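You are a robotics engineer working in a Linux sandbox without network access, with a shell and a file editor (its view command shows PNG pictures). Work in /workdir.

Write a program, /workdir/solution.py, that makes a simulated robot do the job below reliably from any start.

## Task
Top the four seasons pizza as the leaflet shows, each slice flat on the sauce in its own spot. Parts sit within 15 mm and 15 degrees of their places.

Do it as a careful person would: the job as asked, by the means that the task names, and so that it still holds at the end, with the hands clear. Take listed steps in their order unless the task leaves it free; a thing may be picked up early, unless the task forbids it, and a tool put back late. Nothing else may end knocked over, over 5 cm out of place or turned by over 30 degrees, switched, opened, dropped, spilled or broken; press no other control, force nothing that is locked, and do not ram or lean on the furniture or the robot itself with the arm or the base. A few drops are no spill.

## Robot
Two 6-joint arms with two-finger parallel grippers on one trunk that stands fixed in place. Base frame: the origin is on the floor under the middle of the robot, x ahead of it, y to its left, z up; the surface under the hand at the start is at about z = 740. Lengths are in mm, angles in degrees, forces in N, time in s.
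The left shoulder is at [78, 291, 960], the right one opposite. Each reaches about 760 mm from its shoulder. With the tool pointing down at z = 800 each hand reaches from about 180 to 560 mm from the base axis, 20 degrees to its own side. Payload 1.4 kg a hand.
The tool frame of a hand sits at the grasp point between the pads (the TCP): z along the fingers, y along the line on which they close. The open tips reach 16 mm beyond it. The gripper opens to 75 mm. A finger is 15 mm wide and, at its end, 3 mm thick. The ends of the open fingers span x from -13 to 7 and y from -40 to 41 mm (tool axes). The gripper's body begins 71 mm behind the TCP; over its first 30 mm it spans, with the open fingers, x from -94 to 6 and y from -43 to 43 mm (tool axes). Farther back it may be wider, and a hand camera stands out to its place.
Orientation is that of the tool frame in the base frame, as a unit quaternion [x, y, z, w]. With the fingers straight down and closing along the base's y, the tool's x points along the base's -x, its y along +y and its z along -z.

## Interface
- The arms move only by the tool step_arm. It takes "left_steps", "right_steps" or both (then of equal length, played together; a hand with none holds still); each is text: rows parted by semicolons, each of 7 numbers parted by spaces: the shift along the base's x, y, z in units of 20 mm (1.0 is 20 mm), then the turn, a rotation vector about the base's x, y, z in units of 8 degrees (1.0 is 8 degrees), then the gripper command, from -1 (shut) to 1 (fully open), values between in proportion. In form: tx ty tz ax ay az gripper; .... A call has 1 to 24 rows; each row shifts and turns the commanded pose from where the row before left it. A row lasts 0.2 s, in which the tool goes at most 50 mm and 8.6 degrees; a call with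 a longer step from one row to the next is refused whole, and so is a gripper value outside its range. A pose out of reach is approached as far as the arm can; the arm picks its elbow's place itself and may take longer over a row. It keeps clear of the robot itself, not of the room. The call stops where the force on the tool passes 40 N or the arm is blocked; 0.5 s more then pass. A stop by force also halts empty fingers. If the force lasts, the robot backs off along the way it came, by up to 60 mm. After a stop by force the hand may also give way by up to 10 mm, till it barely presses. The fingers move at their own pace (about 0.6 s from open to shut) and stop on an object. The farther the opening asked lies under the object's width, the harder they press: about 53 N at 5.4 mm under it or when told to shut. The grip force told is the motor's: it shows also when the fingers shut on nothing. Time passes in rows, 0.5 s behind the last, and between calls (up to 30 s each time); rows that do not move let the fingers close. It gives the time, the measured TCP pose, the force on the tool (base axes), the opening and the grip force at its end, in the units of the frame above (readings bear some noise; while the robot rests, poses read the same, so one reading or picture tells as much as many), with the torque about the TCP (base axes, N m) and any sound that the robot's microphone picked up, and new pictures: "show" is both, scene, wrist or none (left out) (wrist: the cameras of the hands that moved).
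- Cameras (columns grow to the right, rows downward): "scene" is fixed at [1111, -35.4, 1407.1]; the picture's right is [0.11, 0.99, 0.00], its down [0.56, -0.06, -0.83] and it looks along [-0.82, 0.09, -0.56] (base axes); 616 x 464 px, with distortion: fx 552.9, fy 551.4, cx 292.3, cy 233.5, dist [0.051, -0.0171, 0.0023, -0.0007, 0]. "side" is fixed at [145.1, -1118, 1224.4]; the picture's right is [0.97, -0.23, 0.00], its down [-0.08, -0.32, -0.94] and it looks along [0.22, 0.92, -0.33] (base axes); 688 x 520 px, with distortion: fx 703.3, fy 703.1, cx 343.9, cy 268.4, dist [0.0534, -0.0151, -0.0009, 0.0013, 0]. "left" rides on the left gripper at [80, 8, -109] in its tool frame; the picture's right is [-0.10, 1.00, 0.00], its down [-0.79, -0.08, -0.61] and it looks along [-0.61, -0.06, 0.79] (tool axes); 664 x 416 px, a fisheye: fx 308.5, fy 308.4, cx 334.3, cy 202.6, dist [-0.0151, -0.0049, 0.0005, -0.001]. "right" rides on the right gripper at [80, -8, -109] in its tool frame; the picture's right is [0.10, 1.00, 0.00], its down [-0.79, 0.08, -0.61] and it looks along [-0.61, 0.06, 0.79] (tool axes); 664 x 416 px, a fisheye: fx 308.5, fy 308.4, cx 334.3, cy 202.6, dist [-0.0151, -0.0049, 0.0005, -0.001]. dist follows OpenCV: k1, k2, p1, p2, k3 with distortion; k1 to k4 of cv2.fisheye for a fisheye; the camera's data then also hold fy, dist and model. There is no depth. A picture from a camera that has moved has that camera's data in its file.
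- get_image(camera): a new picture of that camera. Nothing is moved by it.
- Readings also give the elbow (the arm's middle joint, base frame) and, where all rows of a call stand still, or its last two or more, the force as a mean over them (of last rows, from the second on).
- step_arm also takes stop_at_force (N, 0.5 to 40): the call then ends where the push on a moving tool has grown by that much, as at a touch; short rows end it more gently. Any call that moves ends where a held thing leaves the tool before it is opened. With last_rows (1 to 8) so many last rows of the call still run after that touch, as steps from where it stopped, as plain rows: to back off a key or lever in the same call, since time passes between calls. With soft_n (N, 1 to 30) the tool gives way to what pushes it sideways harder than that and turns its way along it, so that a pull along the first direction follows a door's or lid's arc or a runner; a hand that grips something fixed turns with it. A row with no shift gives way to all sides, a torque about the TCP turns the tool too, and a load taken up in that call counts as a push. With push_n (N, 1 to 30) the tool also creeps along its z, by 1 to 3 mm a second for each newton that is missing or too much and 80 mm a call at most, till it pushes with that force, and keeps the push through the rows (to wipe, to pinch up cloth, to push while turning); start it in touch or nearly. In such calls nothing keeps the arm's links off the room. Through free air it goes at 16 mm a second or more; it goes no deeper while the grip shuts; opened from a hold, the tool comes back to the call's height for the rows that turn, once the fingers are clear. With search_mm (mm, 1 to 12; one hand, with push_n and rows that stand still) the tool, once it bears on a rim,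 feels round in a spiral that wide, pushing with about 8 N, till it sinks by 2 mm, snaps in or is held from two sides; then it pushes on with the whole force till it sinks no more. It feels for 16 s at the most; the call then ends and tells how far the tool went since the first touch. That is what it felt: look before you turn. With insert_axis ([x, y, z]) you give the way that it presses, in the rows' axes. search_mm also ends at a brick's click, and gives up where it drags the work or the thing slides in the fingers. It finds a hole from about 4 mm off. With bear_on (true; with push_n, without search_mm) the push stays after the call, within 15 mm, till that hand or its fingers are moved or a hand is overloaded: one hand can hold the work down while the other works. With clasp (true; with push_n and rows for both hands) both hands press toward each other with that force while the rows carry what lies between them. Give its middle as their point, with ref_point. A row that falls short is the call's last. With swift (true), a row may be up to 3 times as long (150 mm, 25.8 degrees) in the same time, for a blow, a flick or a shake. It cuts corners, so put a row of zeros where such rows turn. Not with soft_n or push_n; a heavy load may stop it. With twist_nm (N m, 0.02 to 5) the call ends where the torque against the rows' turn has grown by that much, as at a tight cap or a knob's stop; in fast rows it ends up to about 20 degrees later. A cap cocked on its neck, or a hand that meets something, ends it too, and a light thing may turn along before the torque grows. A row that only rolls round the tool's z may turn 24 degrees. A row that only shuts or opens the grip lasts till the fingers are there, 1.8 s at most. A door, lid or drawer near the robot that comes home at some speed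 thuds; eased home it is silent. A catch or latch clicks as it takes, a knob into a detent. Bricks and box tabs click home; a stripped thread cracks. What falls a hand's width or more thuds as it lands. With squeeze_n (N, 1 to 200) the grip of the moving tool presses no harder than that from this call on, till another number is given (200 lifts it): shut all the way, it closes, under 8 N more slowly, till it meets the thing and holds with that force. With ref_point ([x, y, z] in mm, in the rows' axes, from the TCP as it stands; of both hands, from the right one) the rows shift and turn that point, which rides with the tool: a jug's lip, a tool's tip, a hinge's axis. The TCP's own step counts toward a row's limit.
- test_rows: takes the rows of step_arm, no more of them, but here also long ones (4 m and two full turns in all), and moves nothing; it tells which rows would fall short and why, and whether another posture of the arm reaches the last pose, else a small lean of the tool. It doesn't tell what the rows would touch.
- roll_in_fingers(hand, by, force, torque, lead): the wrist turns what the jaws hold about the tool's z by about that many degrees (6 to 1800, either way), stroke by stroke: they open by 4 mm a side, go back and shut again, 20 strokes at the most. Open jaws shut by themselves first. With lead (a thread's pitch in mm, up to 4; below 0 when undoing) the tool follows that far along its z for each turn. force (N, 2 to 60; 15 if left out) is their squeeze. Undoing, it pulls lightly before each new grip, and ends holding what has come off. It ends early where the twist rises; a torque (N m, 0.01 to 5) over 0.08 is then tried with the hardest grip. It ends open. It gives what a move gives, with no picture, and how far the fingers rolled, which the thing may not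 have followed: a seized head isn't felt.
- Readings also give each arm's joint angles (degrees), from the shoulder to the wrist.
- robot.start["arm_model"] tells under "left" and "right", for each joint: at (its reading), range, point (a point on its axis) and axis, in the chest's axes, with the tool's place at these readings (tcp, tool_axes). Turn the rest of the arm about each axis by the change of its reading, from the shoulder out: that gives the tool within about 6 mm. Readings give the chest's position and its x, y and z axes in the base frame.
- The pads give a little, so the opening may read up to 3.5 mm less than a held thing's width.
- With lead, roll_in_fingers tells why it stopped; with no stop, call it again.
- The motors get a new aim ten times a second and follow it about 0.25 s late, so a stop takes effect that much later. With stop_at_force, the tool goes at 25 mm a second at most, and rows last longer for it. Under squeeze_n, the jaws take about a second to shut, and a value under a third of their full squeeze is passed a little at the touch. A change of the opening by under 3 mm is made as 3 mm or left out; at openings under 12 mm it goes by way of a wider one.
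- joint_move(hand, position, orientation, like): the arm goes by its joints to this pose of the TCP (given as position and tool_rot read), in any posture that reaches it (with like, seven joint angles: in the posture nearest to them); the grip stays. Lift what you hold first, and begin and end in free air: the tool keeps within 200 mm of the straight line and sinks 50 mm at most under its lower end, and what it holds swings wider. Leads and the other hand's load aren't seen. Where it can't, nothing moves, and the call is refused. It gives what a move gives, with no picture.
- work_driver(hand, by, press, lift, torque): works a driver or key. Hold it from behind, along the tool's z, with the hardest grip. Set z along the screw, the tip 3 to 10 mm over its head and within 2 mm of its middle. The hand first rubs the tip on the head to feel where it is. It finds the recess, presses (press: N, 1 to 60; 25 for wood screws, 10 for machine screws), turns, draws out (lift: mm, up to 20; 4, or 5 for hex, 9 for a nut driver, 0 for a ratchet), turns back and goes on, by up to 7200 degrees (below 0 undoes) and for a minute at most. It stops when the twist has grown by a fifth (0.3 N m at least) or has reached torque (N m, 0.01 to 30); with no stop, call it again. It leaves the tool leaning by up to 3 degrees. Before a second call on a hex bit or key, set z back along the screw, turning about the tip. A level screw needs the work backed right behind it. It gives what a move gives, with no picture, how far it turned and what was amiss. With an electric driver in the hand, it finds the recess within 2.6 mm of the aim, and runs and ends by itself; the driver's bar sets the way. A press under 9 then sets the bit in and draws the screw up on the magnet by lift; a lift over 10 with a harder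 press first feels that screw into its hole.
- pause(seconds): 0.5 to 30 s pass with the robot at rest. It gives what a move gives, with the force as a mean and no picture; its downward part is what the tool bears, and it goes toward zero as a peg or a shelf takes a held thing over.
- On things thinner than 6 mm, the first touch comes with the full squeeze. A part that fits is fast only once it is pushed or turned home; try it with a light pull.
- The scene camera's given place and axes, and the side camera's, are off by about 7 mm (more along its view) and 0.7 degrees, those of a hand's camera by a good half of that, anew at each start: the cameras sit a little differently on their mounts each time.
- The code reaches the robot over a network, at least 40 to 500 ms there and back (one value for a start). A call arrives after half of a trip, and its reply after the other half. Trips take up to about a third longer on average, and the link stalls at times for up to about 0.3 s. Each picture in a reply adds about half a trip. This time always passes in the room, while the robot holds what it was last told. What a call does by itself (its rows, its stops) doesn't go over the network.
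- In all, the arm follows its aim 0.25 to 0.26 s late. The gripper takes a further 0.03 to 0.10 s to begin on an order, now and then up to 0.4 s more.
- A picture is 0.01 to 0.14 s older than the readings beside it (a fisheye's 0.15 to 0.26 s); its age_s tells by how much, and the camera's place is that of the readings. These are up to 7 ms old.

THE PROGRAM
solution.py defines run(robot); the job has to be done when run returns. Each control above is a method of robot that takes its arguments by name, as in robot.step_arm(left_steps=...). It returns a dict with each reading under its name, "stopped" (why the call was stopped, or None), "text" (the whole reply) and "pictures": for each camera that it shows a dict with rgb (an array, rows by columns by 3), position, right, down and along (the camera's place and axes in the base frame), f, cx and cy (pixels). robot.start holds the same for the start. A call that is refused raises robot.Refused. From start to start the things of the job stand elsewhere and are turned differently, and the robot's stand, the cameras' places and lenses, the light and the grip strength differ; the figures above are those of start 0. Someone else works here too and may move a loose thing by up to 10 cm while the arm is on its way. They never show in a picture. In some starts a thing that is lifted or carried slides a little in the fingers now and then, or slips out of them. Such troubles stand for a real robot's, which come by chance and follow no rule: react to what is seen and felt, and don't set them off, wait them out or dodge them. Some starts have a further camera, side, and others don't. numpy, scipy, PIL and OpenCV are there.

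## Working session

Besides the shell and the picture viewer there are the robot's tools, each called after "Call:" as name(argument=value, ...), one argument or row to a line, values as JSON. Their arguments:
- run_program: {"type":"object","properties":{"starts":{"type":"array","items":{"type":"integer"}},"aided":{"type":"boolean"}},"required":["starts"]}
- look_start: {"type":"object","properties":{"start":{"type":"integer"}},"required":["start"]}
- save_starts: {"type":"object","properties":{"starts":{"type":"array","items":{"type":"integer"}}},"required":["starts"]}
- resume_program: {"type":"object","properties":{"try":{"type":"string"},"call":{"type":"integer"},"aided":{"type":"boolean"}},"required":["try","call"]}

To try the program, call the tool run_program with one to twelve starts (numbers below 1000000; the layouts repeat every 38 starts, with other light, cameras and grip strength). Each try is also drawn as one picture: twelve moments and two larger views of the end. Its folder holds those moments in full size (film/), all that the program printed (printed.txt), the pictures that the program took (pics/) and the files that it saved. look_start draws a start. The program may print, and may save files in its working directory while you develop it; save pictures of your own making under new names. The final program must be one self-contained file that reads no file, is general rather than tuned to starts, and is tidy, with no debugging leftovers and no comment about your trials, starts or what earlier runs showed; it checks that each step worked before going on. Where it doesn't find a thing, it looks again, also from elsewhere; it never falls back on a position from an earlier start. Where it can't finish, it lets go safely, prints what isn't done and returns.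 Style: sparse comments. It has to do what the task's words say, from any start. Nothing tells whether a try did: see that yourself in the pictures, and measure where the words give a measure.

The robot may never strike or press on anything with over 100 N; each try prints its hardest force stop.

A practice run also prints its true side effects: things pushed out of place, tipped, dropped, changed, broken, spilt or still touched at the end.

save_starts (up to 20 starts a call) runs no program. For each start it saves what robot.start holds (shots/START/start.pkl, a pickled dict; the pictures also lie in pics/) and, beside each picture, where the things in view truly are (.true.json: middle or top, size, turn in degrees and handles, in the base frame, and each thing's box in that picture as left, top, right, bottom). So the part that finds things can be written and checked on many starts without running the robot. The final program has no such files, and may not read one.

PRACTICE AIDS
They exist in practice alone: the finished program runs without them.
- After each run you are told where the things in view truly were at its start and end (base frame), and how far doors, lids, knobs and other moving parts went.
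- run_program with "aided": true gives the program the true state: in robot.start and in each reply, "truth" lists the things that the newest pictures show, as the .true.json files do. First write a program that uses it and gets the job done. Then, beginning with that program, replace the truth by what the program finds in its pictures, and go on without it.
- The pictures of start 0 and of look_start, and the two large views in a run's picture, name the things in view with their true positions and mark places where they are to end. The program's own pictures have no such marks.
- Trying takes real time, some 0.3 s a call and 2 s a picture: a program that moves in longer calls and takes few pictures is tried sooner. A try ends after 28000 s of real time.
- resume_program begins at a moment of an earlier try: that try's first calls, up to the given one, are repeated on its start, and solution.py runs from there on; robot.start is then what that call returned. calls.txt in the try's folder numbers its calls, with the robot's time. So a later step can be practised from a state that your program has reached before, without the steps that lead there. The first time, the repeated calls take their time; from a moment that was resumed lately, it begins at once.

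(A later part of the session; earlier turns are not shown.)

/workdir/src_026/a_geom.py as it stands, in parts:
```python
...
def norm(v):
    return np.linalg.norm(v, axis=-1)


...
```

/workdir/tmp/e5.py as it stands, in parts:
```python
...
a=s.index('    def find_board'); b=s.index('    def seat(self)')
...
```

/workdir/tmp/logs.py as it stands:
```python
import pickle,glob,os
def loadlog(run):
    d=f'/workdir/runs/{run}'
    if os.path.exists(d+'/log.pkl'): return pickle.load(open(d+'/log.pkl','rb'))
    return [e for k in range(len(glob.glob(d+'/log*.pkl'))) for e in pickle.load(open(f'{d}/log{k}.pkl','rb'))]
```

```bash
cd /workdir; cat > tmp/jumps.py <<'EOF'
import sys,glob,numpy as np; sys.path.insert(0,'tmp')
from logs import loadlog
for run in sys.argv[1:]:
    L=loadlog(run); prev=None
    for i,(n,kw,r) in enumerate(L):
        T=r.get('truth')
        if not T: continue
        hands=[np.array(r[s+'_position']) for s in ('left','right') if s+'_position' in r]
        if prev:
            for name in {t['name'] for t in T}:
                A=[t for t in prev[0] if t['name']==name]; B=[t for t in T if t['name']==name]
                if len(A)!=len(B): continue
                for b in B:
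                    d=[np.linalg.norm(np.subtract(a['centre'],b['centre'])) for a in A]
                    if min(d)>6:
                        gone=[a for a in A if min(np.linalg.norm(np.subtract(a['centre'],c['centre'])) for c in B)>6]
                        lim=160 if 'pizza' in name else 35
                        near=any(np.linalg.norm(h-b['centre'])<lim for h in hands)
                        was=any(np.linalg.norm(h-a['centre'])<lim for h in prev[1] for a in gone)
                        if not near and not ('pizza' in name and was) and not any(t['name']=='pizza base' and 'pizza' not in name and np.linalg.norm(np.subtract(t['centre'],b['centre']))<110 and min(d)<60 and any(np.linalg.norm(h-t['centre'])<160 and h[2]<770 for h in hands) for t in T):
                            print(run,i,name,[np.int32(a['centre']).tolist() for a in gone],'->',np.int32(b['centre']).tolist(),'tilt',b['tilt'],'washeld' if was else '')
        prev=(T,hands or (prev[1] if prev else []))
EOF
python3 tmp/jumps.py $(ls runs | grep "^02[3-7]")
```

```text
023_start11 135 tomato slice [[366, 456, 790]] -> [563, 127, 766] tilt 3 washeld
023_start11 139 tomato slice [[577, 122, 788]] -> [569, 123, 768] tilt 1 washeld
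023_start11 212 tomato slice [[710, 399, 746]] -> [704, 398, 800] tilt 0 washeld
024_start30 387 mushroom slice [[583, -55, 765]] -> [577, -53, 765] tilt 0 
024_start30 388 mozzarella slice [[501, -16, 766]] -> [553, -78, 766] tilt 0 
024_start30 388 mushroom slice [[577, -53, 765], [540, -47, 765], [539, -91, 766]] -> [632, -117, 765] tilt 0 
024_start30 388 mushroom slice [[577, -53, 765], [540, -47, 765], [539, -91, 766]] -> [593, -108, 765] tilt 0 
024_start30 388 mushroom slice [[577, -53, 765], [540, -47, 765], [539, -91, 766]] -> [594, -147, 765] tilt 0 
024_start30 388 tomato slice [[580, 16, 765], [536, 13, 765], [545, 55, 765]] -> [628, -49, 765] tilt 0 
024_start30 388 tomato slice [[580, 16, 765], [536, 13, 765], [545, 55, 765]] -> [586, -51, 765] tilt 0 
024_start30 388 tomato slice [[580, 16, 765], [536, 13, 765], [545, 55, 765]] -> [588, -11, 765] tilt 0 
024_start30 388 courgette slice [[472, -96, 765], [428, -48, 765], [471, -52, 765]] -> [527, -151, 765] tilt 0 
024_start30 388 courgette slice [[472, -96, 765], [428, -48, 765], [471, -52, 765]] -> [486, -100, 765] tilt 0 
024_start30 388 courgette slice [[472, -96, 765], [428, -48, 765], [471, -52, 765]] -> [526, -109, 765] tilt 0 
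024_start30 388 olive ring [[449, 45, 765], [478, 64, 765], [476, 21, 765], [431, 16, 765]] -> [500, -20, 765] tilt 0 
024_start30 388 olive ring [[449, 45, 765], [478, 64, 765], [476, 21, 765], [431, 16, 765]] -> [525, -6, 765] tilt 0 
024_start30 388 olive ring [[449, 45, 765], [478, 64, 765], [476, 21, 765], [431, 16, 765]] -> [527, -43, 765] tilt 0 
024_start30 388 olive ring [[449, 45, 765], [478, 64, 765], [476, 21, 765], [431, 16, 765]] -> [487, -43, 765] tilt 0 
024_start30 390 mozzarella slice [[553, -79, 766]] -> [557, -90, 766] tilt 0 
024_start30 390 mushroom slice [[632, -118, 765], [593, -109, 765], [594, -149, 765]] -> [635, -132, 765] tilt 0 
024_start30 390 mushroom slice [[632, -118, 765], [593, -109, 765], [594, -149, 765]] -> [597, -122, 765] tilt 0 
024_start30 390 mushroom slice [[632, -118, 765], [593, -109, 765], [594, -149, 765]] -> [597, -161, 765] tilt 0 
024_start30 390 tomato slice [[628, -51, 766], [586, -53, 766], [589, -13, 766]] -> [633, -64, 766] tilt 0 
024_start30 390 tomato slice [[628, -51, 766], [586, -53, 766], [589, -13, 766]] -> [591, -65, 766] tilt 0 
024_start30 390 tomato slice [[628, -51, 766], [586, -53, 766], [589, -13, 766]] -> [594, -25, 766] tilt 0 
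024_start30 390 courgette slice [[527, -152, 766], [486, -101, 766], [527, -110, 766]] -> [530, -163, 766] tilt 0 
024_start30 390 courgette slice [[527, -152, 766], [486, -101, 766], [527, -110, 766]] -> [490, -111, 766] tilt 0 
024_start30 390 courgette slice [[527, -152, 766], [486, -101, 766], [527, -110, 766]] -> [530, -121, 766] tilt 0 
024_start30 390 olive ring [[501, -21, 765], [526, -7, 765], [527, -44, 765], [488, -44, 765]] -> [506, -31, 765] tilt 0 
024_start30 390 olive ring [[501, -21, 765], [526, -7, 765], [527, -44, 765], [488, -44, 765]] -> [531, -18, 765] tilt 0 
024_start30 390 olive ring [[501, -21, 765], [526, -7, 765], [527, -44, 765], [488, -44, 765]] -> [532, -55, 765] tilt 0 
024_start30 390 olive ring [[501, -21, 765], [526, -7, 765], [527, -44, 765], [488, -44, 765]] -> [492, -54, 765] tilt 0 
024_start30 402 olive ring [[506, -31, 765], [531, -18, 765], [532, -55, 765]] -> [507, -39, 766] tilt 1 
024_start30 402 olive ring [[506, -31, 765], [531, -18, 765], [532, -55, 765]] -> [534, -31, 766] tilt 3 
024_start30 402 olive ring [[506, -31, 765], [531, -18, 765], [532, -55, 765]] -> [531, -61, 765] tilt 0 
024_start30 403 mozzarella slice [[557, -90, 766]] -> [565, -67, 766] tilt 0 
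024_start30 403 mushroom slice [[636, -131, 765], [597, -121, 765], [597, -161, 765]] -> [645, -104, 765] tilt 0 
024_start30 403 mushroom slice [[636, -131, 765], [597, -121, 765], [597, -161, 765]] -> [606, -96, 765] tilt 0 
024_start30 403 mushroom slice [[636, -131, 765], [597, -121, 765], [597, -161, 765]] -> [608, -136, 765] tilt 0 
024_start30 403 tomato slice [[632, -66, 765], [591, -64, 765], [594, -24, 765]] -> [638, -43, 765] tilt 0 
024_start30 403 tomato slice [[632, -66, 765], [591, -64, 765], [594, -24, 765]] -> [598, -40, 765] tilt 0 
024_start30 403 tomato slice [[632, -66, 765], [591, -64, 765], [594, -24, 765]] -> [599, 0, 765] tilt 0 
024_start30 403 courgette slice [[530, -163, 765], [490, -111, 765], [530, -120, 765]] -> [541, -141, 765] tilt 0 
024_start30 403 courgette slice [[530, -163, 765], [490, -111, 765], [530, -120, 765]] -> [499, -91, 765] tilt 0 
024_start30 403 courgette slice [[530, -163, 765], [490, -111, 765], [530, -120, 765]] -> [539, -99, 765] tilt 0 
024_start30 403 olive ring [[507, -39, 766], [534, -31, 766], [531, -61, 765], [489, -57, 765]] -> [509, -26, 765] tilt 0 
024_start30 403 olive ring [[507, -39, 766], [534, -31, 766], [531, -61, 765], [489, -57, 765]] -> [542, -19, 765] tilt 0 
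024_start30 403 olive ring [[507, -39, 766], [534, -31, 766], [531, -61, 765], [489, -57, 765]] -> [535, -50, 765] tilt 0 
024_start30 403 olive ring [[507, -39, 766], [534, -31, 766], [531, -61, 765], [489, -57, 765]] -> [490, -44, 765] tilt 0 
024_start30 404 mozzarella slice [[565, -67, 766]] -> [565, -59, 766] tilt 0 
024_start30 404 mushroom slice [[645, -104, 765], [606, -96, 765], [608, -136, 765]] -> [646, -95, 765] tilt 0 
024_start30 404 mushroom slice [[645, -104, 765], [606, -96, 765], [608, -136, 765]] -> [607, -87, 765] tilt 0 
024_start30 404 mushroom slice [[645, -104, 765], [606, -96, 765], [608, -136, 765]] -> [609, -127, 765] tilt 0 
024_start30 404 tomato slice [[638, -43, 765], [598, -40, 765], [599, 0, 765]] -> [638, -34, 765] tilt 0 
024_start30 404 tomato slice [[638, -43, 765], [598, -40, 765], [599, 0, 765]] -> [598, -31, 765] tilt 0 
024_start30 404 tomato slice [[638, -43, 765], [598, -40, 765], [599, 0, 765]] -> [599, 9, 765] tilt 0 
024_start30 404 courgette slice [[541, -141, 765], [499, -91, 765], [539, -99, 765]] -> [542, -132, 766] tilt 0 
024_start30 404 courgette slice [[541, -141, 765], [499, -91, 765], [539, -99, 765]] -> [499, -83, 765] tilt 0 
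024_start30 404 courgette slice [[541, -141, 765], [499, -91, 765], [539, -99, 765]] -> [540, -90, 765] tilt 0 
024_start30 404 olive ring [[509, -26, 765], [542, -19, 765], [535, -50, 765], [490, -44, 765]] -> [510, -17, 765] tilt 0 
024_start30 404 olive ring [[509, -26, 765], [542, -19, 765], [535, -50, 765], [490, -44, 765]] -> [542, -10, 765] tilt 0 
024_start30 404 olive ring [[509, -26, 765], [542, -19, 765], [535, -50, 765], [490, -44, 765]] -> [536, -42, 765] tilt 0 
024_start30 404 olive ring [[509, -26, 765], [542, -19, 765], [535, -50, 765], [490, -44, 765]] -> [490, -36, 765] tilt 0 
024_start30 434 mushroom slice [[646, -95, 765]] -> [640, -93, 766] tilt 1 
024_start30 435 mozzarella slice [[566, -59, 766]] -> [533, -41, 766] tilt 0 
024_start30 435 mushroom slice [[640, -93, 766], [607, -87, 765], [609, -128, 765]] -> [607, -75, 766] tilt 0 
024_start30 435 mushroom slice [[640, -93, 766], [607, -87, 765], [609, -128, 765]] -> [573, -70, 766] tilt 0 
024_start30 435 mushroom slice [[640, -93, 766], [607, -87, 765], [609, -128, 765]] -> [575, -111, 766] tilt 0 
024_start30 435 tomato slice [[639, -35, 765], [599, -32, 765], [600, 8, 765]] -> [606, -19, 766] tilt 0 
024_start30 435 tomato slice [[639, -35, 765], [599, -32, 765], [600, 8, 765]] -> [567, -14, 766] tilt 0 
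024_start30 435 tomato slice [[639, -35, 765], [599, -32, 765], [600, 8, 765]] -> [568, 25, 766] tilt 0 
024_start30 435 courgette slice [[540, -129, 765], [500, -83, 765], [540, -90, 765]] -> [506, -110, 766] tilt 0 
024_start30 435 courgette slice [[540, -129, 765], [500, -83, 765], [540, -90, 765]] -> [466, -64, 765] tilt 0 
024_start30 435 courgette slice [[540, -129, 765], [500, -83, 765], [540, -90, 765]] -> [507, -72, 765] tilt 0 
024_start30 435 olive ring [[510, -17, 765], [543, -10, 765], [536, -42, 765], [491, -35, 765]] -> [477, 2, 765] tilt 0 washeld
024_start30 435 olive ring [[510, -17, 765], [543, -10, 765], [536, -42, 765], [491, -35, 765]] -> [511, 8, 765] tilt 0 washeld
024_start30 435 olive ring [[510, -17, 765], [543, -10, 765], [536, -42, 765], [491, -35, 765]] -> [504, -23, 765] tilt 0 washeld
024_start30 435 olive ring [[510, -17, 765], [543, -10, 765], [536, -42, 765], [491, -35, 765]] -> [459, -15, 765] tilt 0 washeld
024_start30 436 mozzarella slice [[533, -41, 766]] -> [525, -37, 766] tilt 0 
024_start30 436 mushroom slice [[607, -75, 766], [573, -70, 766], [575, -111, 766]] -> [598, -71, 766] tilt 0 
024_start30 436 mushroom slice [[607, -75, 766], [573, -70, 766], [575, -111, 766]] -> [565, -66, 766] tilt 0 
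024_start30 436 mushroom slice [[607, -75, 766], [573, -70, 766], [575, -111, 766]] -> [567, -106, 766] tilt 0 
024_start30 436 tomato slice [[606, -19, 766], [567, -14, 766], [568, 25, 766]] -> [598, -14, 766] tilt 0 
024_start30 436 tomato slice [[606, -19, 766], [567, -14, 766], [568, 25, 766]] -> [558, -10, 766] tilt 0 
024_start30 436 tomato slice [[606, -19, 766], [567, -14, 766], [568, 25, 766]] -> [559, 30, 766] tilt 0 
024_start30 436 courgette slice [[506, -110, 766], [466, -64, 765], [507, -72, 765]] -> [497, -106, 766] tilt 0 
024_start30 436 courgette slice [[506, -110, 766], [466, -64, 765], [507, -72, 765]] -> [458, -59, 765] tilt 0 
024_start30 436 courgette slice [[506, -110, 766], [466, -64, 765], [507, -72, 765]] -> [498, -68, 765] tilt 0 
024_start30 436 olive ring [[477, 2, 765], [511, 8, 765], [504, -23, 765], [459, -15, 765]] -> [469, 6, 765] tilt 0 
024_start30 436 olive ring [[477, 2, 765], [511, 8, 765], [504, -23, 765], [459, -15, 765]] -> [502, 12, 765] tilt 0 
024_start30 436 olive ring [[477, 2, 765], [511, 8, 765], [504, -23, 765], [459, -15, 765]] -> [495, -19, 765] tilt 0 
024_start30 436 olive ring [[477, 2, 765], [511, 8, 765], [504, -23, 765], [459, -15, 765]] -> [450, -11, 765] tilt 0 
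024_start30 449 mozzarella slice [[525, -37, 766]] -> [507, -16, 766] tilt 0 
024_start30 449 mushroom slice [[598, -71, 765], [565, -66, 765], [567, -107, 765]] -> [581, -51, 766] tilt 0 
024_start30 449 mushroom slice [[598, -71, 765], [565, -66, 765], [567, -107, 765]] -> [547, -46, 766] tilt 0 
024_start30 449 mushroom slice [[598, -71, 765], [565, -66, 765], [567, -107, 765]] -> [549, -86, 766] tilt 0 
024_start30 449 tomato slice [[598, -15, 765], [558, -11, 765], [560, 29, 765]] -> [581, 6, 766] tilt 0 
024_start30 449 tomato slice [[598, -15, 765], [558, -11, 765], [560, 29, 765]] -> [541, 10, 766] tilt 0 
024_start30 449 tomato slice [[598, -15, 765], [558, -11, 765], [560, 29, 765]] -> [543, 50, 765] tilt 0 
024_start30 449 courgette slice [[497, -106, 765], [458, -60, 765], [499, -68, 765]] -> [480, -86, 766] tilt 0 
024_start30 449 courgette slice [[497, -106, 765], [458, -60, 765], [499, -68, 765]] -> [441, -39, 765] tilt 0 
024_start30 449 courgette slice [[497, -106, 765], [458, -60, 765], [499, -68, 765]] -> [481, -47, 765] tilt 0 
024_start30 449 olive ring [[469, 6, 765], [503, 12, 765], [496, -19, 765], [451, -12, 765]] -> [452, 27, 765] tilt 0 
024_start30 449 olive ring [[469, 6, 765], [503, 12, 765], [496, -19, 765], [451, -12, 765]] -> [485, 32, 765] tilt 0 
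024_start30 449 olive ring [[469, 6, 765], [503, 12, 765], [496, -19, 765], [451, -12, 765]] -> [478, 2, 765] tilt 0 
024_start30 449 olive ring [[469, 6, 765], [503, 12, 765], [496, -19, 765], [451, -12, 765]] -> [433, 9, 765] tilt 0 
024_start30 450 mozzarella slice [[507, -16, 766]] -> [500, -8, 766] tilt 0 
024_start30 450 mushroom slice [[581, -51, 766], [547, -46, 766], [549, -86, 766]] -> [573, -42, 766] tilt 0 
024_start30 450 mushroom slice [[581, -51, 766], [547, -46, 766], [549, -86, 766]] -> [540, -37, 766] tilt 0 
024_start30 450 mushroom slice [[581, -51, 766], [547, -46, 766], [549, -86, 766]] -> [542, -77, 766] tilt 0 
024_start30 450 tomato slice [[581, 6, 766], [541, 10, 766], [543, 50, 765]] -> [573, 15, 766] tilt 0 
024_start30 450 tomato slice [[581, 6, 766], [541, 10, 766], [543, 50, 765]] -> [533, 18, 766] tilt 0 
024_start30 450 tomato slice [[581, 6, 766], [541, 10, 766], [543, 50, 765]] -> [535, 58, 765] tilt 0 
024_start30 450 courgette slice [[480, -86, 766], [441, -39, 765], [481, -47, 765]] -> [473, -77, 766] tilt 0 
024_start30 450 courgette slice [[480, -86, 766], [441, -39, 765], [481, -47, 765]] -> [433, -31, 765] tilt 0 
024_start30 450 courgette slice [[480, -86, 766], [441, -39, 765], [481, -47, 765]] -> [474, -39, 766] tilt 0 
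024_start30 450 olive ring [[452, 27, 765], [485, 32, 765], [478, 2, 765], [433, 9, 765]] -> [444, 35, 765] tilt 0 
024_start30 450 olive ring [[452, 27, 765], [485, 32, 765], [478, 2, 765], [433, 9, 765]] -> [478, 41, 765] tilt 0 
024_start30 450 olive ring [[452, 27, 765], [485, 32, 765], [478, 2, 765], [433, 9, 765]] -> [471, 10, 765] tilt 0 
024_start30 450 olive ring [[452, 27, 765], [485, 32, 765], [478, 2, 765], [433, 9, 765]] -> [426, 17, 765] tilt 0 
025_start15 19 mushroom slice [[349, 302, 749], [429, 301, 749]] -> [419, 278, 749] tilt 0 
025_start15 19 mushroom slice [[349, 302, 749], [429, 301, 749]] -> [438, 308, 749] tilt 0 
025_start15 229 mushroom slice [[482, 23, 765]] -> [475, 22, 765] tilt 0 
025_start15 245 olive ring [[472, -214, 749]] -> [450, -287, 749] tilt 0 
025_start28 359 mozzarella slice [[521, 20, 766]] -> [558, -1, 766] tilt 0 
025_start28 359 mushroom slice [[596, -14, 765], [555, -8, 765], [558, -56, 765]] -> [634, -32, 765] tilt 0 
025_start28 359 mushroom slice [[596, -14, 765], [555, -8, 765], [558, -56, 765]] -> [593, -27, 765] tilt 0 
025_start28 359 mushroom slice [[596, -14, 765], [555, -8, 765], [558, -56, 765]] -> [597, -75, 765] tilt 0 
025_start28 359 tomato slice [[556, 96, 766], [594, 59, 766], [553, 52, 766]] -> [590, 76, 766] tilt 0 
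025_start28 359 tomato slice [[556, 96, 766], [594, 59, 766], [553, 52, 766]] -> [629, 42, 766] tilt 0 
025_start28 359 tomato slice [[556, 96, 766], [594, 59, 766], [553, 52, 766]] -> [589, 32, 766] tilt 0 
025_start28 359 courgette slice [[487, -59, 766], [445, -22, 766], [486, -18, 766]] -> [526, -80, 766] tilt 0 
025_start28 359 courgette slice [[487, -59, 766], [445, -22, 766], [486, -18, 766]] -> [484, -44, 766] tilt 0 
025_start28 359 courgette slice [[487, -59, 766], [445, -22, 766], [486, -18, 766]] -> [525, -39, 766] tilt 0 
025_start28 359 olive ring [[484, 54, 765], [489, 94, 765], [461, 76, 765], [443, 46, 765]] -> [521, 32, 765] tilt 0 
025_start28 359 olive ring [[484, 54, 765], [489, 94, 765], [461, 76, 765], [443, 46, 765]] -> [523, 72, 765] tilt 0 
025_start28 359 olive ring [[484, 54, 765], [489, 94, 765], [461, 76, 765], [443, 46, 765]] -> [496, 53, 765] tilt 0 
025_start28 359 olive ring [[484, 54, 765], [489, 94, 765], [461, 76, 765], [443, 46, 765]] -> [480, 23, 765] tilt 0 
025_start28 361 mozzarella slice [[562, -3, 766]] -> [572, -8, 766] tilt 0 
< truncated lines 140-236 >
... tilt 0 
025_start28 465 tomato slice [[559, 32, 765], [583, -5, 765]] -> [610, 70, 765] tilt 0 
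025_start28 465 tomato slice [[559, 32, 765], [583, -5, 765]] -> [645, 35, 765] tilt 0 
025_start28 465 courgette slice [[596, -131, 765], [544, -121, 765], [571, -98, 765]] -> [537, -80, 765] tilt 0 
025_start28 465 courgette slice [[596, -131, 765], [544, -121, 765], [571, -98, 765]] -> [503, -40, 765] tilt 0 
025_start28 465 courgette slice [[596, -131, 765], [544, -121, 765], [571, -98, 765]] -> [538, -39, 765] tilt 0 
025_start28 465 olive ring [[536, -35, 765], [521, 13, 765], [521, -26, 765], [544, -51, 765]] -> [550, 32, 765] tilt 0 
025_start28 465 olive ring [[536, -35, 765], [521, 13, 765], [521, -26, 765], [544, -51, 765]] -> [568, 79, 765] tilt 0 
025_start28 465 olive ring [[536, -35, 765], [521, 13, 765], [521, -26, 765], [544, -51, 765]] -> [544, 49, 765] tilt 0 
025_start28 465 olive ring [[536, -35, 765], [521, 13, 765], [521, -26, 765], [544, -51, 765]] -> [546, 14, 765] tilt 0 
025_start31 462 mozzarella slice [[540, 60, 766]] -> [598, 49, 766] tilt 0 
025_start31 462 mushroom slice [[619, 27, 765], [580, -14, 765], [575, 30, 765]] -> [677, 16, 765] tilt 0 
025_start31 462 mushroom slice [[619, 27, 765], [580, -14, 765], [575, 30, 765]] -> [637, -25, 765] tilt 0 
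025_start31 462 mushroom slice [[619, 27, 765], [580, -14, 765], [575, 30, 765]] -> [632, 19, 765] tilt 0 
025_start31 462 tomato slice [[571, 91, 766], [573, 136, 766], [615, 100, 766]] -> [628, 80, 766] tilt 0 
025_start31 462 tomato slice [[571, 91, 766], [573, 136, 766], [615, 100, 766]] -> [629, 125, 766] tilt 0 
025_start31 462 tomato slice [[571, 91, 766], [573, 136, 766], [615, 100, 766]] -> [671, 90, 766] tilt 0 
025_start31 462 courgette slice [[472, 24, 765], [508, -17, 765], [508, 24, 765]] -> [531, 13, 766] tilt 0 
025_start31 462 courgette slice [[472, 24, 765], [508, -17, 765], [508, 24, 765]] -> [566, -28, 766] tilt 0 
025_start31 462 courgette slice [[472, 24, 765], [508, -17, 765], [508, 24, 765]] -> [567, 13, 766] tilt 0 
025_start31 462 olive ring [[463, 87, 765], [481, 118, 765], [509, 96, 765], [506, 137, 765]] -> [522, 75, 765] tilt 0 
025_start31 462 olive ring [[463, 87, 765], [481, 118, 765], [509, 96, 765], [506, 137, 765]] -> [539, 106, 765] tilt 0 
025_start31 462 olive ring [[463, 87, 765], [481, 118, 765], [509, 96, 765], [506, 137, 765]] -> [567, 84, 765] tilt 0 
025_start31 462 olive ring [[463, 87, 765], [481, 118, 765], [509, 96, 765], [506, 137, 765]] -> [565, 126, 765] tilt 0 
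025_start31 463 mozzarella slice [[598, 49, 766]] -> [606, 48, 766] tilt 0 
025_start31 463 mushroom slice [[677, 16, 765], [637, -25, 765], [632, 19, 765]] -> [685, 15, 765] tilt 0 
025_start31 463 mushroom slice [[677, 16, 765], [637, -25, 765], [632, 19, 765]] -> [645, -26, 765] tilt 0 
025_start31 463 mushroom slice [[677, 16, 765], [637, -25, 765], [632, 19, 765]] -> [640, 19, 765] tilt 0 
025_start31 463 tomato slice [[628, 80, 766], [629, 125, 766], [671, 90, 766]] -> [637, 80, 766] tilt 0 
025_start31 463 tomato slice [[628, 80, 766], [629, 125, 766], [671, 90, 766]] -> [638, 125, 766] tilt 0 
025_start31 463 tomato slice [[628, 80, 766], [629, 125, 766], [671, 90, 766]] -> [680, 89, 766] tilt 0 
025_start31 463 courgette slice [[531, 13, 766], [566, -28, 766], [567, 13, 766]] -> [539, 12, 766] tilt 0 
025_start31 463 courgette slice [[531, 13, 766], [566, -28, 766], [567, 13, 766]] -> [575, -29, 766] tilt 0 
025_start31 463 courgette slice [[531, 13, 766], [566, -28, 766], [567, 13, 766]] -> [575, 12, 766] tilt 0 
025_start31 463 olive ring [[522, 75, 765], [539, 106, 765], [567, 84, 765], [565, 126, 765]] -> [531, 75, 765] tilt 0 
025_start31 463 olive ring [[522, 75, 765], [539, 106, 765], [567, 84, 765], [565, 126, 765]] -> [548, 105, 765] tilt 0 
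025_start31 463 olive ring [[522, 75, 765], [539, 106, 765], [567, 84, 765], [565, 126, 765]] -> [576, 83, 765] tilt 0 
025_start31 463 olive ring [[522, 75, 765], [539, 106, 765], [567, 84, 765], [565, 126, 765]] -> [573, 125, 765] tilt 0 
025_start5 286 courgette slice [[387, -388, 793]] -> [387, -388, 749] tilt 0 washeld
026_start11 369 mozzarella slice [[544, 43, 766]] -> [593, 26, 766] tilt 0 
026_start11 369 mushroom slice [[615, 2, 766], [575, -30, 765], [575, 13, 765]] -> [664, -15, 765] tilt 0 
026_start11 369 mushroom slice [[615, 2, 766], [575, -30, 765], [575, 13, 765]] -> [624, -47, 765] tilt 0 
026_start11 369 mushroom slice [[615, 2, 766], [575, -30, 765], [575, 13, 765]] -> [623, -3, 765] tilt 0 
026_start11 369 tomato slice [[586, 117, 766], [578, 74, 766], [623, 77, 766]] -> [636, 101, 766] tilt 0 
026_start11 369 tomato slice [[586, 117, 766], [578, 74, 766], [623, 77, 766]] -> [627, 57, 766] tilt 0 
026_start11 369 tomato slice [[586, 117, 766], [578, 74, 766], [623, 77, 766]] -> [672, 60, 766] tilt 0 
026_start11 369 courgette slice [[511, 14, 766], [504, -29, 766], [468, 12, 765]] -> [561, -3, 766] tilt 0 
026_start11 369 courgette slice [[511, 14, 766], [504, -29, 766], [468, 12, 765]] -> [553, -45, 766] tilt 0 
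026_start11 369 courgette slice [[511, 14, 766], [504, -29, 766], [468, 12, 765]] -> [519, -5, 766] tilt 0 
026_start11 369 olive ring [[492, 108, 765], [516, 82, 765], [520, 123, 765], [471, 83, 765]] -> [543, 90, 765] tilt 0 
026_start11 369 olive ring [[492, 108, 765], [516, 82, 765], [520, 123, 765], [471, 83, 765]] -> [566, 64, 765] tilt 0 
026_start11 369 olive ring [[492, 108, 765], [516, 82, 765], [520, 123, 765], [471, 83, 765]] -> [571, 106, 765] tilt 0 
026_start11 369 olive ring [[492, 108, 765], [516, 82, 765], [520, 123, 765], [471, 83, 765]] -> [523, 65, 765] tilt 0 
026_start11 370 mozzarella slice [[593, 26, 766]] -> [605, 23, 766] tilt 0 
026_start11 370 mushroom slice [[664, -15, 765], [624, -47, 765], [623, -3, 765]] -> [675, -18, 765] tilt 0 
026_start11 370 mushroom slice [[664, -15, 765], [624, -47, 765], [623, -3, 765]] -> [635, -50, 765] tilt 0 
026_start11 370 mushroom slice [[664, -15, 765], [624, -47, 765], [623, -3, 765]] -> [635, -7, 765] tilt 0 
026_start11 370 tomato slice [[636, 101, 766], [627, 57, 766], [672, 60, 766]] -> [647, 98, 766] tilt 0 
026_start11 370 tomato slice [[636, 101, 766], [627, 57, 766], [672, 60, 766]] -> [638, 54, 766] tilt 0 
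026_start11 370 tomato slice [[636, 101, 766], [627, 57, 766], [672, 60, 766]] -> [683, 57, 766] tilt 0 
026_start11 370 courgette slice [[561, -3, 766], [553, -45, 766], [519, -5, 766]] -> [573, -6, 766] tilt 0 
026_start11 370 courgette slice [[561, -3, 766], [553, -45, 766], [519, -5, 766]] -> [565, -49, 766] tilt 0 
026_start11 370 courgette slice [[561, -3, 766], [553, -45, 766], [519, -5, 766]] -> [531, -8, 766] tilt 0 
026_start11 370 olive ring [[543, 90, 765], [566, 64, 765], [571, 106, 765], [523, 65, 765]] -> [555, 87, 765] tilt 0 
026_start11 370 olive ring [[543, 90, 765], [566, 64, 765], [571, 106, 765], [523, 65, 765]] -> [578, 61, 765] tilt 0 
026_start11 370 olive ring [[543, 90, 765], [566, 64, 765], [571, 106, 765], [523, 65, 765]] -> [582, 102, 765] tilt 0 
026_start11 370 olive ring [[543, 90, 765], [566, 64, 765], [571, 106, 765], [523, 65, 765]] -> [535, 62, 765] tilt 0 
026_start17 30 olive ring [[467, -259, 749], [517, -260, 749]] -> [490, -241, 749] tilt 0 
026_start17 30 olive ring [[467, -259, 749], [517, -260, 749]] -> [559, -229, 749] tilt 0 
026_start28 389 mozzarella slice [[530, 21, 766]] -> [565, -2, 766] tilt 0 
026_start28 389 mushroom slice [[604, -16, 765], [561, -11, 765], [565, -56, 765]] -> [639, -38, 765] tilt 0 
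026_start28 389 mushroom slice [[604, -16, 765], [561, -11, 765], [565, -56, 765]] -> [596, -33, 765] tilt 0 
026_start28 389 mushroom slice [[604, -16, 765], [561, -11, 765], [565, -56, 765]] -> [600, -79, 765] tilt 0 
026_start28 389 tomato slice [[559, 99, 766], [603, 56, 766], [561, 56, 766]] -> [595, 75, 766] tilt 0 
026_start28 389 tomato slice [[559, 99, 766], [603, 56, 766], [561, 56, 766]] -> [638, 34, 766] tilt 0 
026_start28 389 tomato slice [[559, 99, 766], [603, 56, 766], [561, 56, 766]] -> [597, 33, 766] tilt 0 
026_start28 389 courgette slice [[495, -15, 766], [493, -56, 766], [455, -17, 766]] -> [531, -39, 766] tilt 0 
026_start28 389 courgette slice [[495, -15, 766], [493, -56, 766], [455, -17, 766]] -> [528, -79, 766] tilt 0 
026_start28 389 courgette slice [[495, -15, 766], [493, -56, 766], [455, -17, 766]] -> [491, -41, 766] tilt 0 
026_start28 389 olive ring [[492, 54, 765], [496, 97, 765], [468, 79, 765], [448, 50, 765]] -> [529, 30, 765] tilt 0 
026_start28 389 olive ring [[492, 54, 765], [496, 97, 765], [468, 79, 765], [448, 50, 765]] -> [533, 73, 765] tilt 0 
026_start28 389 olive ring [[492, 54, 765], [496, 97, 765], [468, 79, 765], [448, 50, 765]] -> [504, 55, 765] tilt 0 
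026_start28 389 olive ring [[492, 54, 765], [496, 97, 765], [468, 79, 765], [448, 50, 765]] -> [485, 26, 765] tilt 0 
026_start28 390 mozzarella slice [[565, -2, 766]] -> [572, -7, 766] tilt 0 
026_start28 390 mushroom slice [[639, -38, 765], [596, -33, 765], [600, -79, 765]] -> [646, -43, 765] tilt 0 
026_start28 390 mushroom slice [[639, -38, 765], [596, -33, 765], [600, -79, 765]] -> [602, -38, 765] tilt 0 
026_start28 390 mushroom slice [[639, -38, 765], [596, -33, 765], [600, -79, 765]] -> [606, -83, 765] tilt 0 
026_start28 390 tomato slice [[595, 75, 766], [638, 34, 766], [597, 33, 766]] -> [602, 71, 766] tilt 0 
026_start28 390 tomato slice [[595, 75, 766], [638, 34, 766], [597, 33, 766]] -> [645, 30, 766] tilt 0 
026_start28 390 tomato slice [[595, 75, 766], [638, 34, 766], [597, 33, 766]] -> [604, 28, 766] tilt 0 
026_start28 390 courgette slice [[531, -39, 766], [528, -79, 766], [491, -41, 766]] -> [538, -43, 766] tilt 0 
026_start28 390 courgette slice [[531, -39, 766], [528, -79, 766], [491, -41, 766]] -> [535, -83, 766] tilt 0 
026_start28 390 courgette slice [[531, -39, 766], [528, -79, 766], [491, -41, 766]] -> [498, -46, 766] tilt 0 
026_start28 390 olive ring [[529, 30, 765], [533, 73, 765], [504, 55, 765], [485, 26, 765]] -> [536, 26, 766] tilt 0 
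026_start28 390 olive ring [[529, 30, 765], [533, 73, 765], [504, 55, 765], [485, 26, 765]] -> [540, 68, 766] tilt 0 
026_start28 390 olive ring [[529, 30, 765], [533, 73, 765], [504, 55, 765], [485, 26, 765]] -> [511, 50, 766] tilt 0 
026_start28 390 olive ring [[529, 30, 765], [533, 73, 765], [504, 55, 765], [485, 26, 765]] -> [492, 21, 766] tilt 0 
027_start44 277 olive ring [[497, -226, 749]] -> [518, -301, 749] tilt 0 
027_start63 18 olive ring [[498, -252, 749]] -> [502, -261, 749] tilt 0 
027_start65 18 mushroom slice [[336, 193, 749]] -> [325, 173, 749] tilt 0 
027_start65 191 mushroom slice [[467, -71, 765]] -> [455, -75, 765] tilt 0 
027_start67 18 mushroom slice [[481, 202, 749]] -> [463, 177, 749] tilt 0 
027_start67 429 mozzarella slice [[479, -44, 766]] -> [489, -46, 766] tilt 0 
027_start67 429 mushroom slice [[557, -85, 765], [515, -76, 765], [514, -119, 765]] -> [566, -88, 765] tilt 0 
027_start67 429 mushroom slice [[557, -85, 765], [515, -76, 765], [514, -119, 765]] -> [524, -78, 765] tilt 0 
027_start67 429 mushroom slice [[557, -85, 765], [515, -76, 765], [514, -119, 765]] -> [522, -122, 765] tilt 0 
027_start67 429 tomato slice [[516, -13, 765], [560, -12, 765], [521, 29, 765]] -> [525, -15, 765] tilt 0 
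027_start67 429 tomato slice [[516, -13, 765], [560, -12, 765], [521, 29, 765]] -> [569, -15, 765] tilt 0 
027_start67 429 tomato slice [[516, -13, 765], [560, -12, 765], [521, 29, 765]] -> [531, 26, 765] tilt 0 
027_start67 429 courgette slice [[406, -78, 765], [447, -76, 765], [443, -118, 765]] -> [414, -79, 765] tilt 0 
027_start67 429 courgette slice [[406, -78, 765], [447, -76, 765], [443, -118, 765]] -> [456, -78, 765] tilt 0 
027_start67 429 courgette slice [[406, -78, 765], [447, -76, 765], [443, -118, 765]] -> [451, -120, 765] tilt 0 
027_start67 429 olive ring [[406, -9, 765], [424, 18, 765], [455, 34, 765], [449, -9, 765]] -> [416, -10, 765] tilt 0 
027_start67 429 olive ring [[406, -9, 765], [424, 18, 765], [455, 34, 765], [449, -9, 765]] -> [434, 16, 765] tilt 0 
027_start67 429 olive ring [[406, -9, 765], [424, 18, 765], [455, 34, 765], [449, -9, 765]] -> [466, 32, 765] tilt 0 
027_start67 429 olive ring [[406, -9, 765], [424, 18, 765], [455, 34, 765], [449, -9, 765]] -> [459, -10, 765] tilt 0 
027_start67 430 tomato slice [[525, -15, 765], [569, -15, 765], [531, 26, 765]] -> [531, -17, 765] tilt 0 
027_start67 430 tomato slice [[525, -15, 765], [569, -15, 765], [531, 26, 765]] -> [575, -17, 765] tilt 0 
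027_start67 430 tomato slice [[525, -15, 765], [569, -15, 765], [531, 26, 765]] -> [537, 25, 765] tilt 0 
027_start67 430 courgette slice [[414, -79, 765], [456, -78, 765]] -> [420, -80, 765] tilt 0 
027_start67 430 courgette slice [[414, -79, 765], [456, -78, 765]] -> [462, -79, 765] tilt 0 
027_start67 430 olive ring [[416, -10, 765], [434, 16, 765], [466, 32, 765], [459, -10, 765]] -> [422, -11, 765] tilt 0 
027_start67 430 olive ring [[416, -10, 765], [434, 16, 765], [466, 32, 765], [459, -10, 765]] -> [441, 15, 765] tilt 0 
027_start67 430 olive ring [[416, -10, 765], [434, 16, 765], [466, 32, 765], [459, -10, 765]] -> [472, 31, 765] tilt 0 
027_start67 430 olive ring [[416, -10, 765], [434, 16, 765], [466, 32, 765], [459, -10, 765]] -> [465, -11, 765] tilt 0 
027_start68 289 olive ring [[494, -345, 749]] -> [424, -398, 749] tilt 0 
027_start68 426 mozzarella slice [[580, -61, 766]] -> [587, -64, 766] tilt 0 
027_start68 426 mushroom slice [[654, -104, 765], [611, -93, 765], [610, -139, 765]] -> [662, -107, 765] tilt 0 
027_start68 426 mushroom slice [[654, -104, 765], [611, -93, 765], [610, -139, 765]] -> [619, -96, 765] tilt 0 
027_start68 426 mushroom slice [[654, -104, 765], [611, -93, 765], [610, -139, 765]] -> [617, -142, 765] tilt 0 
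027_start68 426 tomato slice [[659, -30, 766], [615, -30, 766], [621, 13, 766]] -> [666, -33, 765] tilt 0 
027_start68 426 tomato slice [[659, -30, 766], [615, -30, 766], [621, 13, 766]] -> [622, -33, 766] tilt 0 
027_start68 426 tomato slice [[659, -30, 766], [615, -30, 766], [621, 13, 766]] -> [628, 10, 766] tilt 0 
027_start68 426 courgette slice [[547, -90, 766], [539, -132, 766], [507, -90, 766]] -> [555, -94, 766] tilt 0 
027_start68 426 courgette slice [[547, -90, 766], [539, -132, 766], [507, -90, 766]] -> [547, -135, 766] tilt 0 
027_start68 426 courgette slice [[547, -90, 766], [539, -132, 766], [507, -90, 766]] -> [514, -94, 766] tilt 0 
027_start68 426 olive ring [[529, 2, 765], [551, -25, 765], [510, -25, 765], [556, 18, 765]] -> [537, -2, 765] tilt 0 
027_start68 426 olive ring [[529, 2, 765], [551, -25, 765], [510, -25, 765], [556, 18, 765]] -> [558, -28, 765] tilt 0 
027_start68 426 olive ring [[529, 2, 765], [551, -25, 765], [510, -25, 765], [556, 18, 765]] -> [517, -28, 765] tilt 0 
027_start68 426 olive ring [[529, 2, 765], [551, -25, 765], [510, -25, 765], [556, 18, 765]] -> [563, 15, 765] tilt 0 
```

```bash
cd /workdir; ls; wc -l src/* solution.py; cat build.sh
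```

```text
__pycache__
build.sh
pics
runs
shots
solution.py
src
src_016
src_019
src_023
src_025
src_026
start0
tmp
    89 src/a_geom.py
    82 src/b_arm.py
   185 src/c_view.py
   387 src/d_shapes.py
   291 src/e_world.py
   273 src/f_hand.py
   463 src/g_job.py
    74 src/z_dev.py
  1844 solution.py
  3688 total
#!/bin/sh
# ./build.sh [dev]
cd /workdir; cat src/a_geom.py src/b_arm.py src/c_view.py src/d_shapes.py src/e_world.py src/f_hand.py src/g_job.py > solution.py
[ -n "$1" ] && cat src/z_dev.py >> solution.py
[ -n "$2" ] && cat "$2" >> solution.py
python3 -m py_compile solution.py && wc -l solution.py
```

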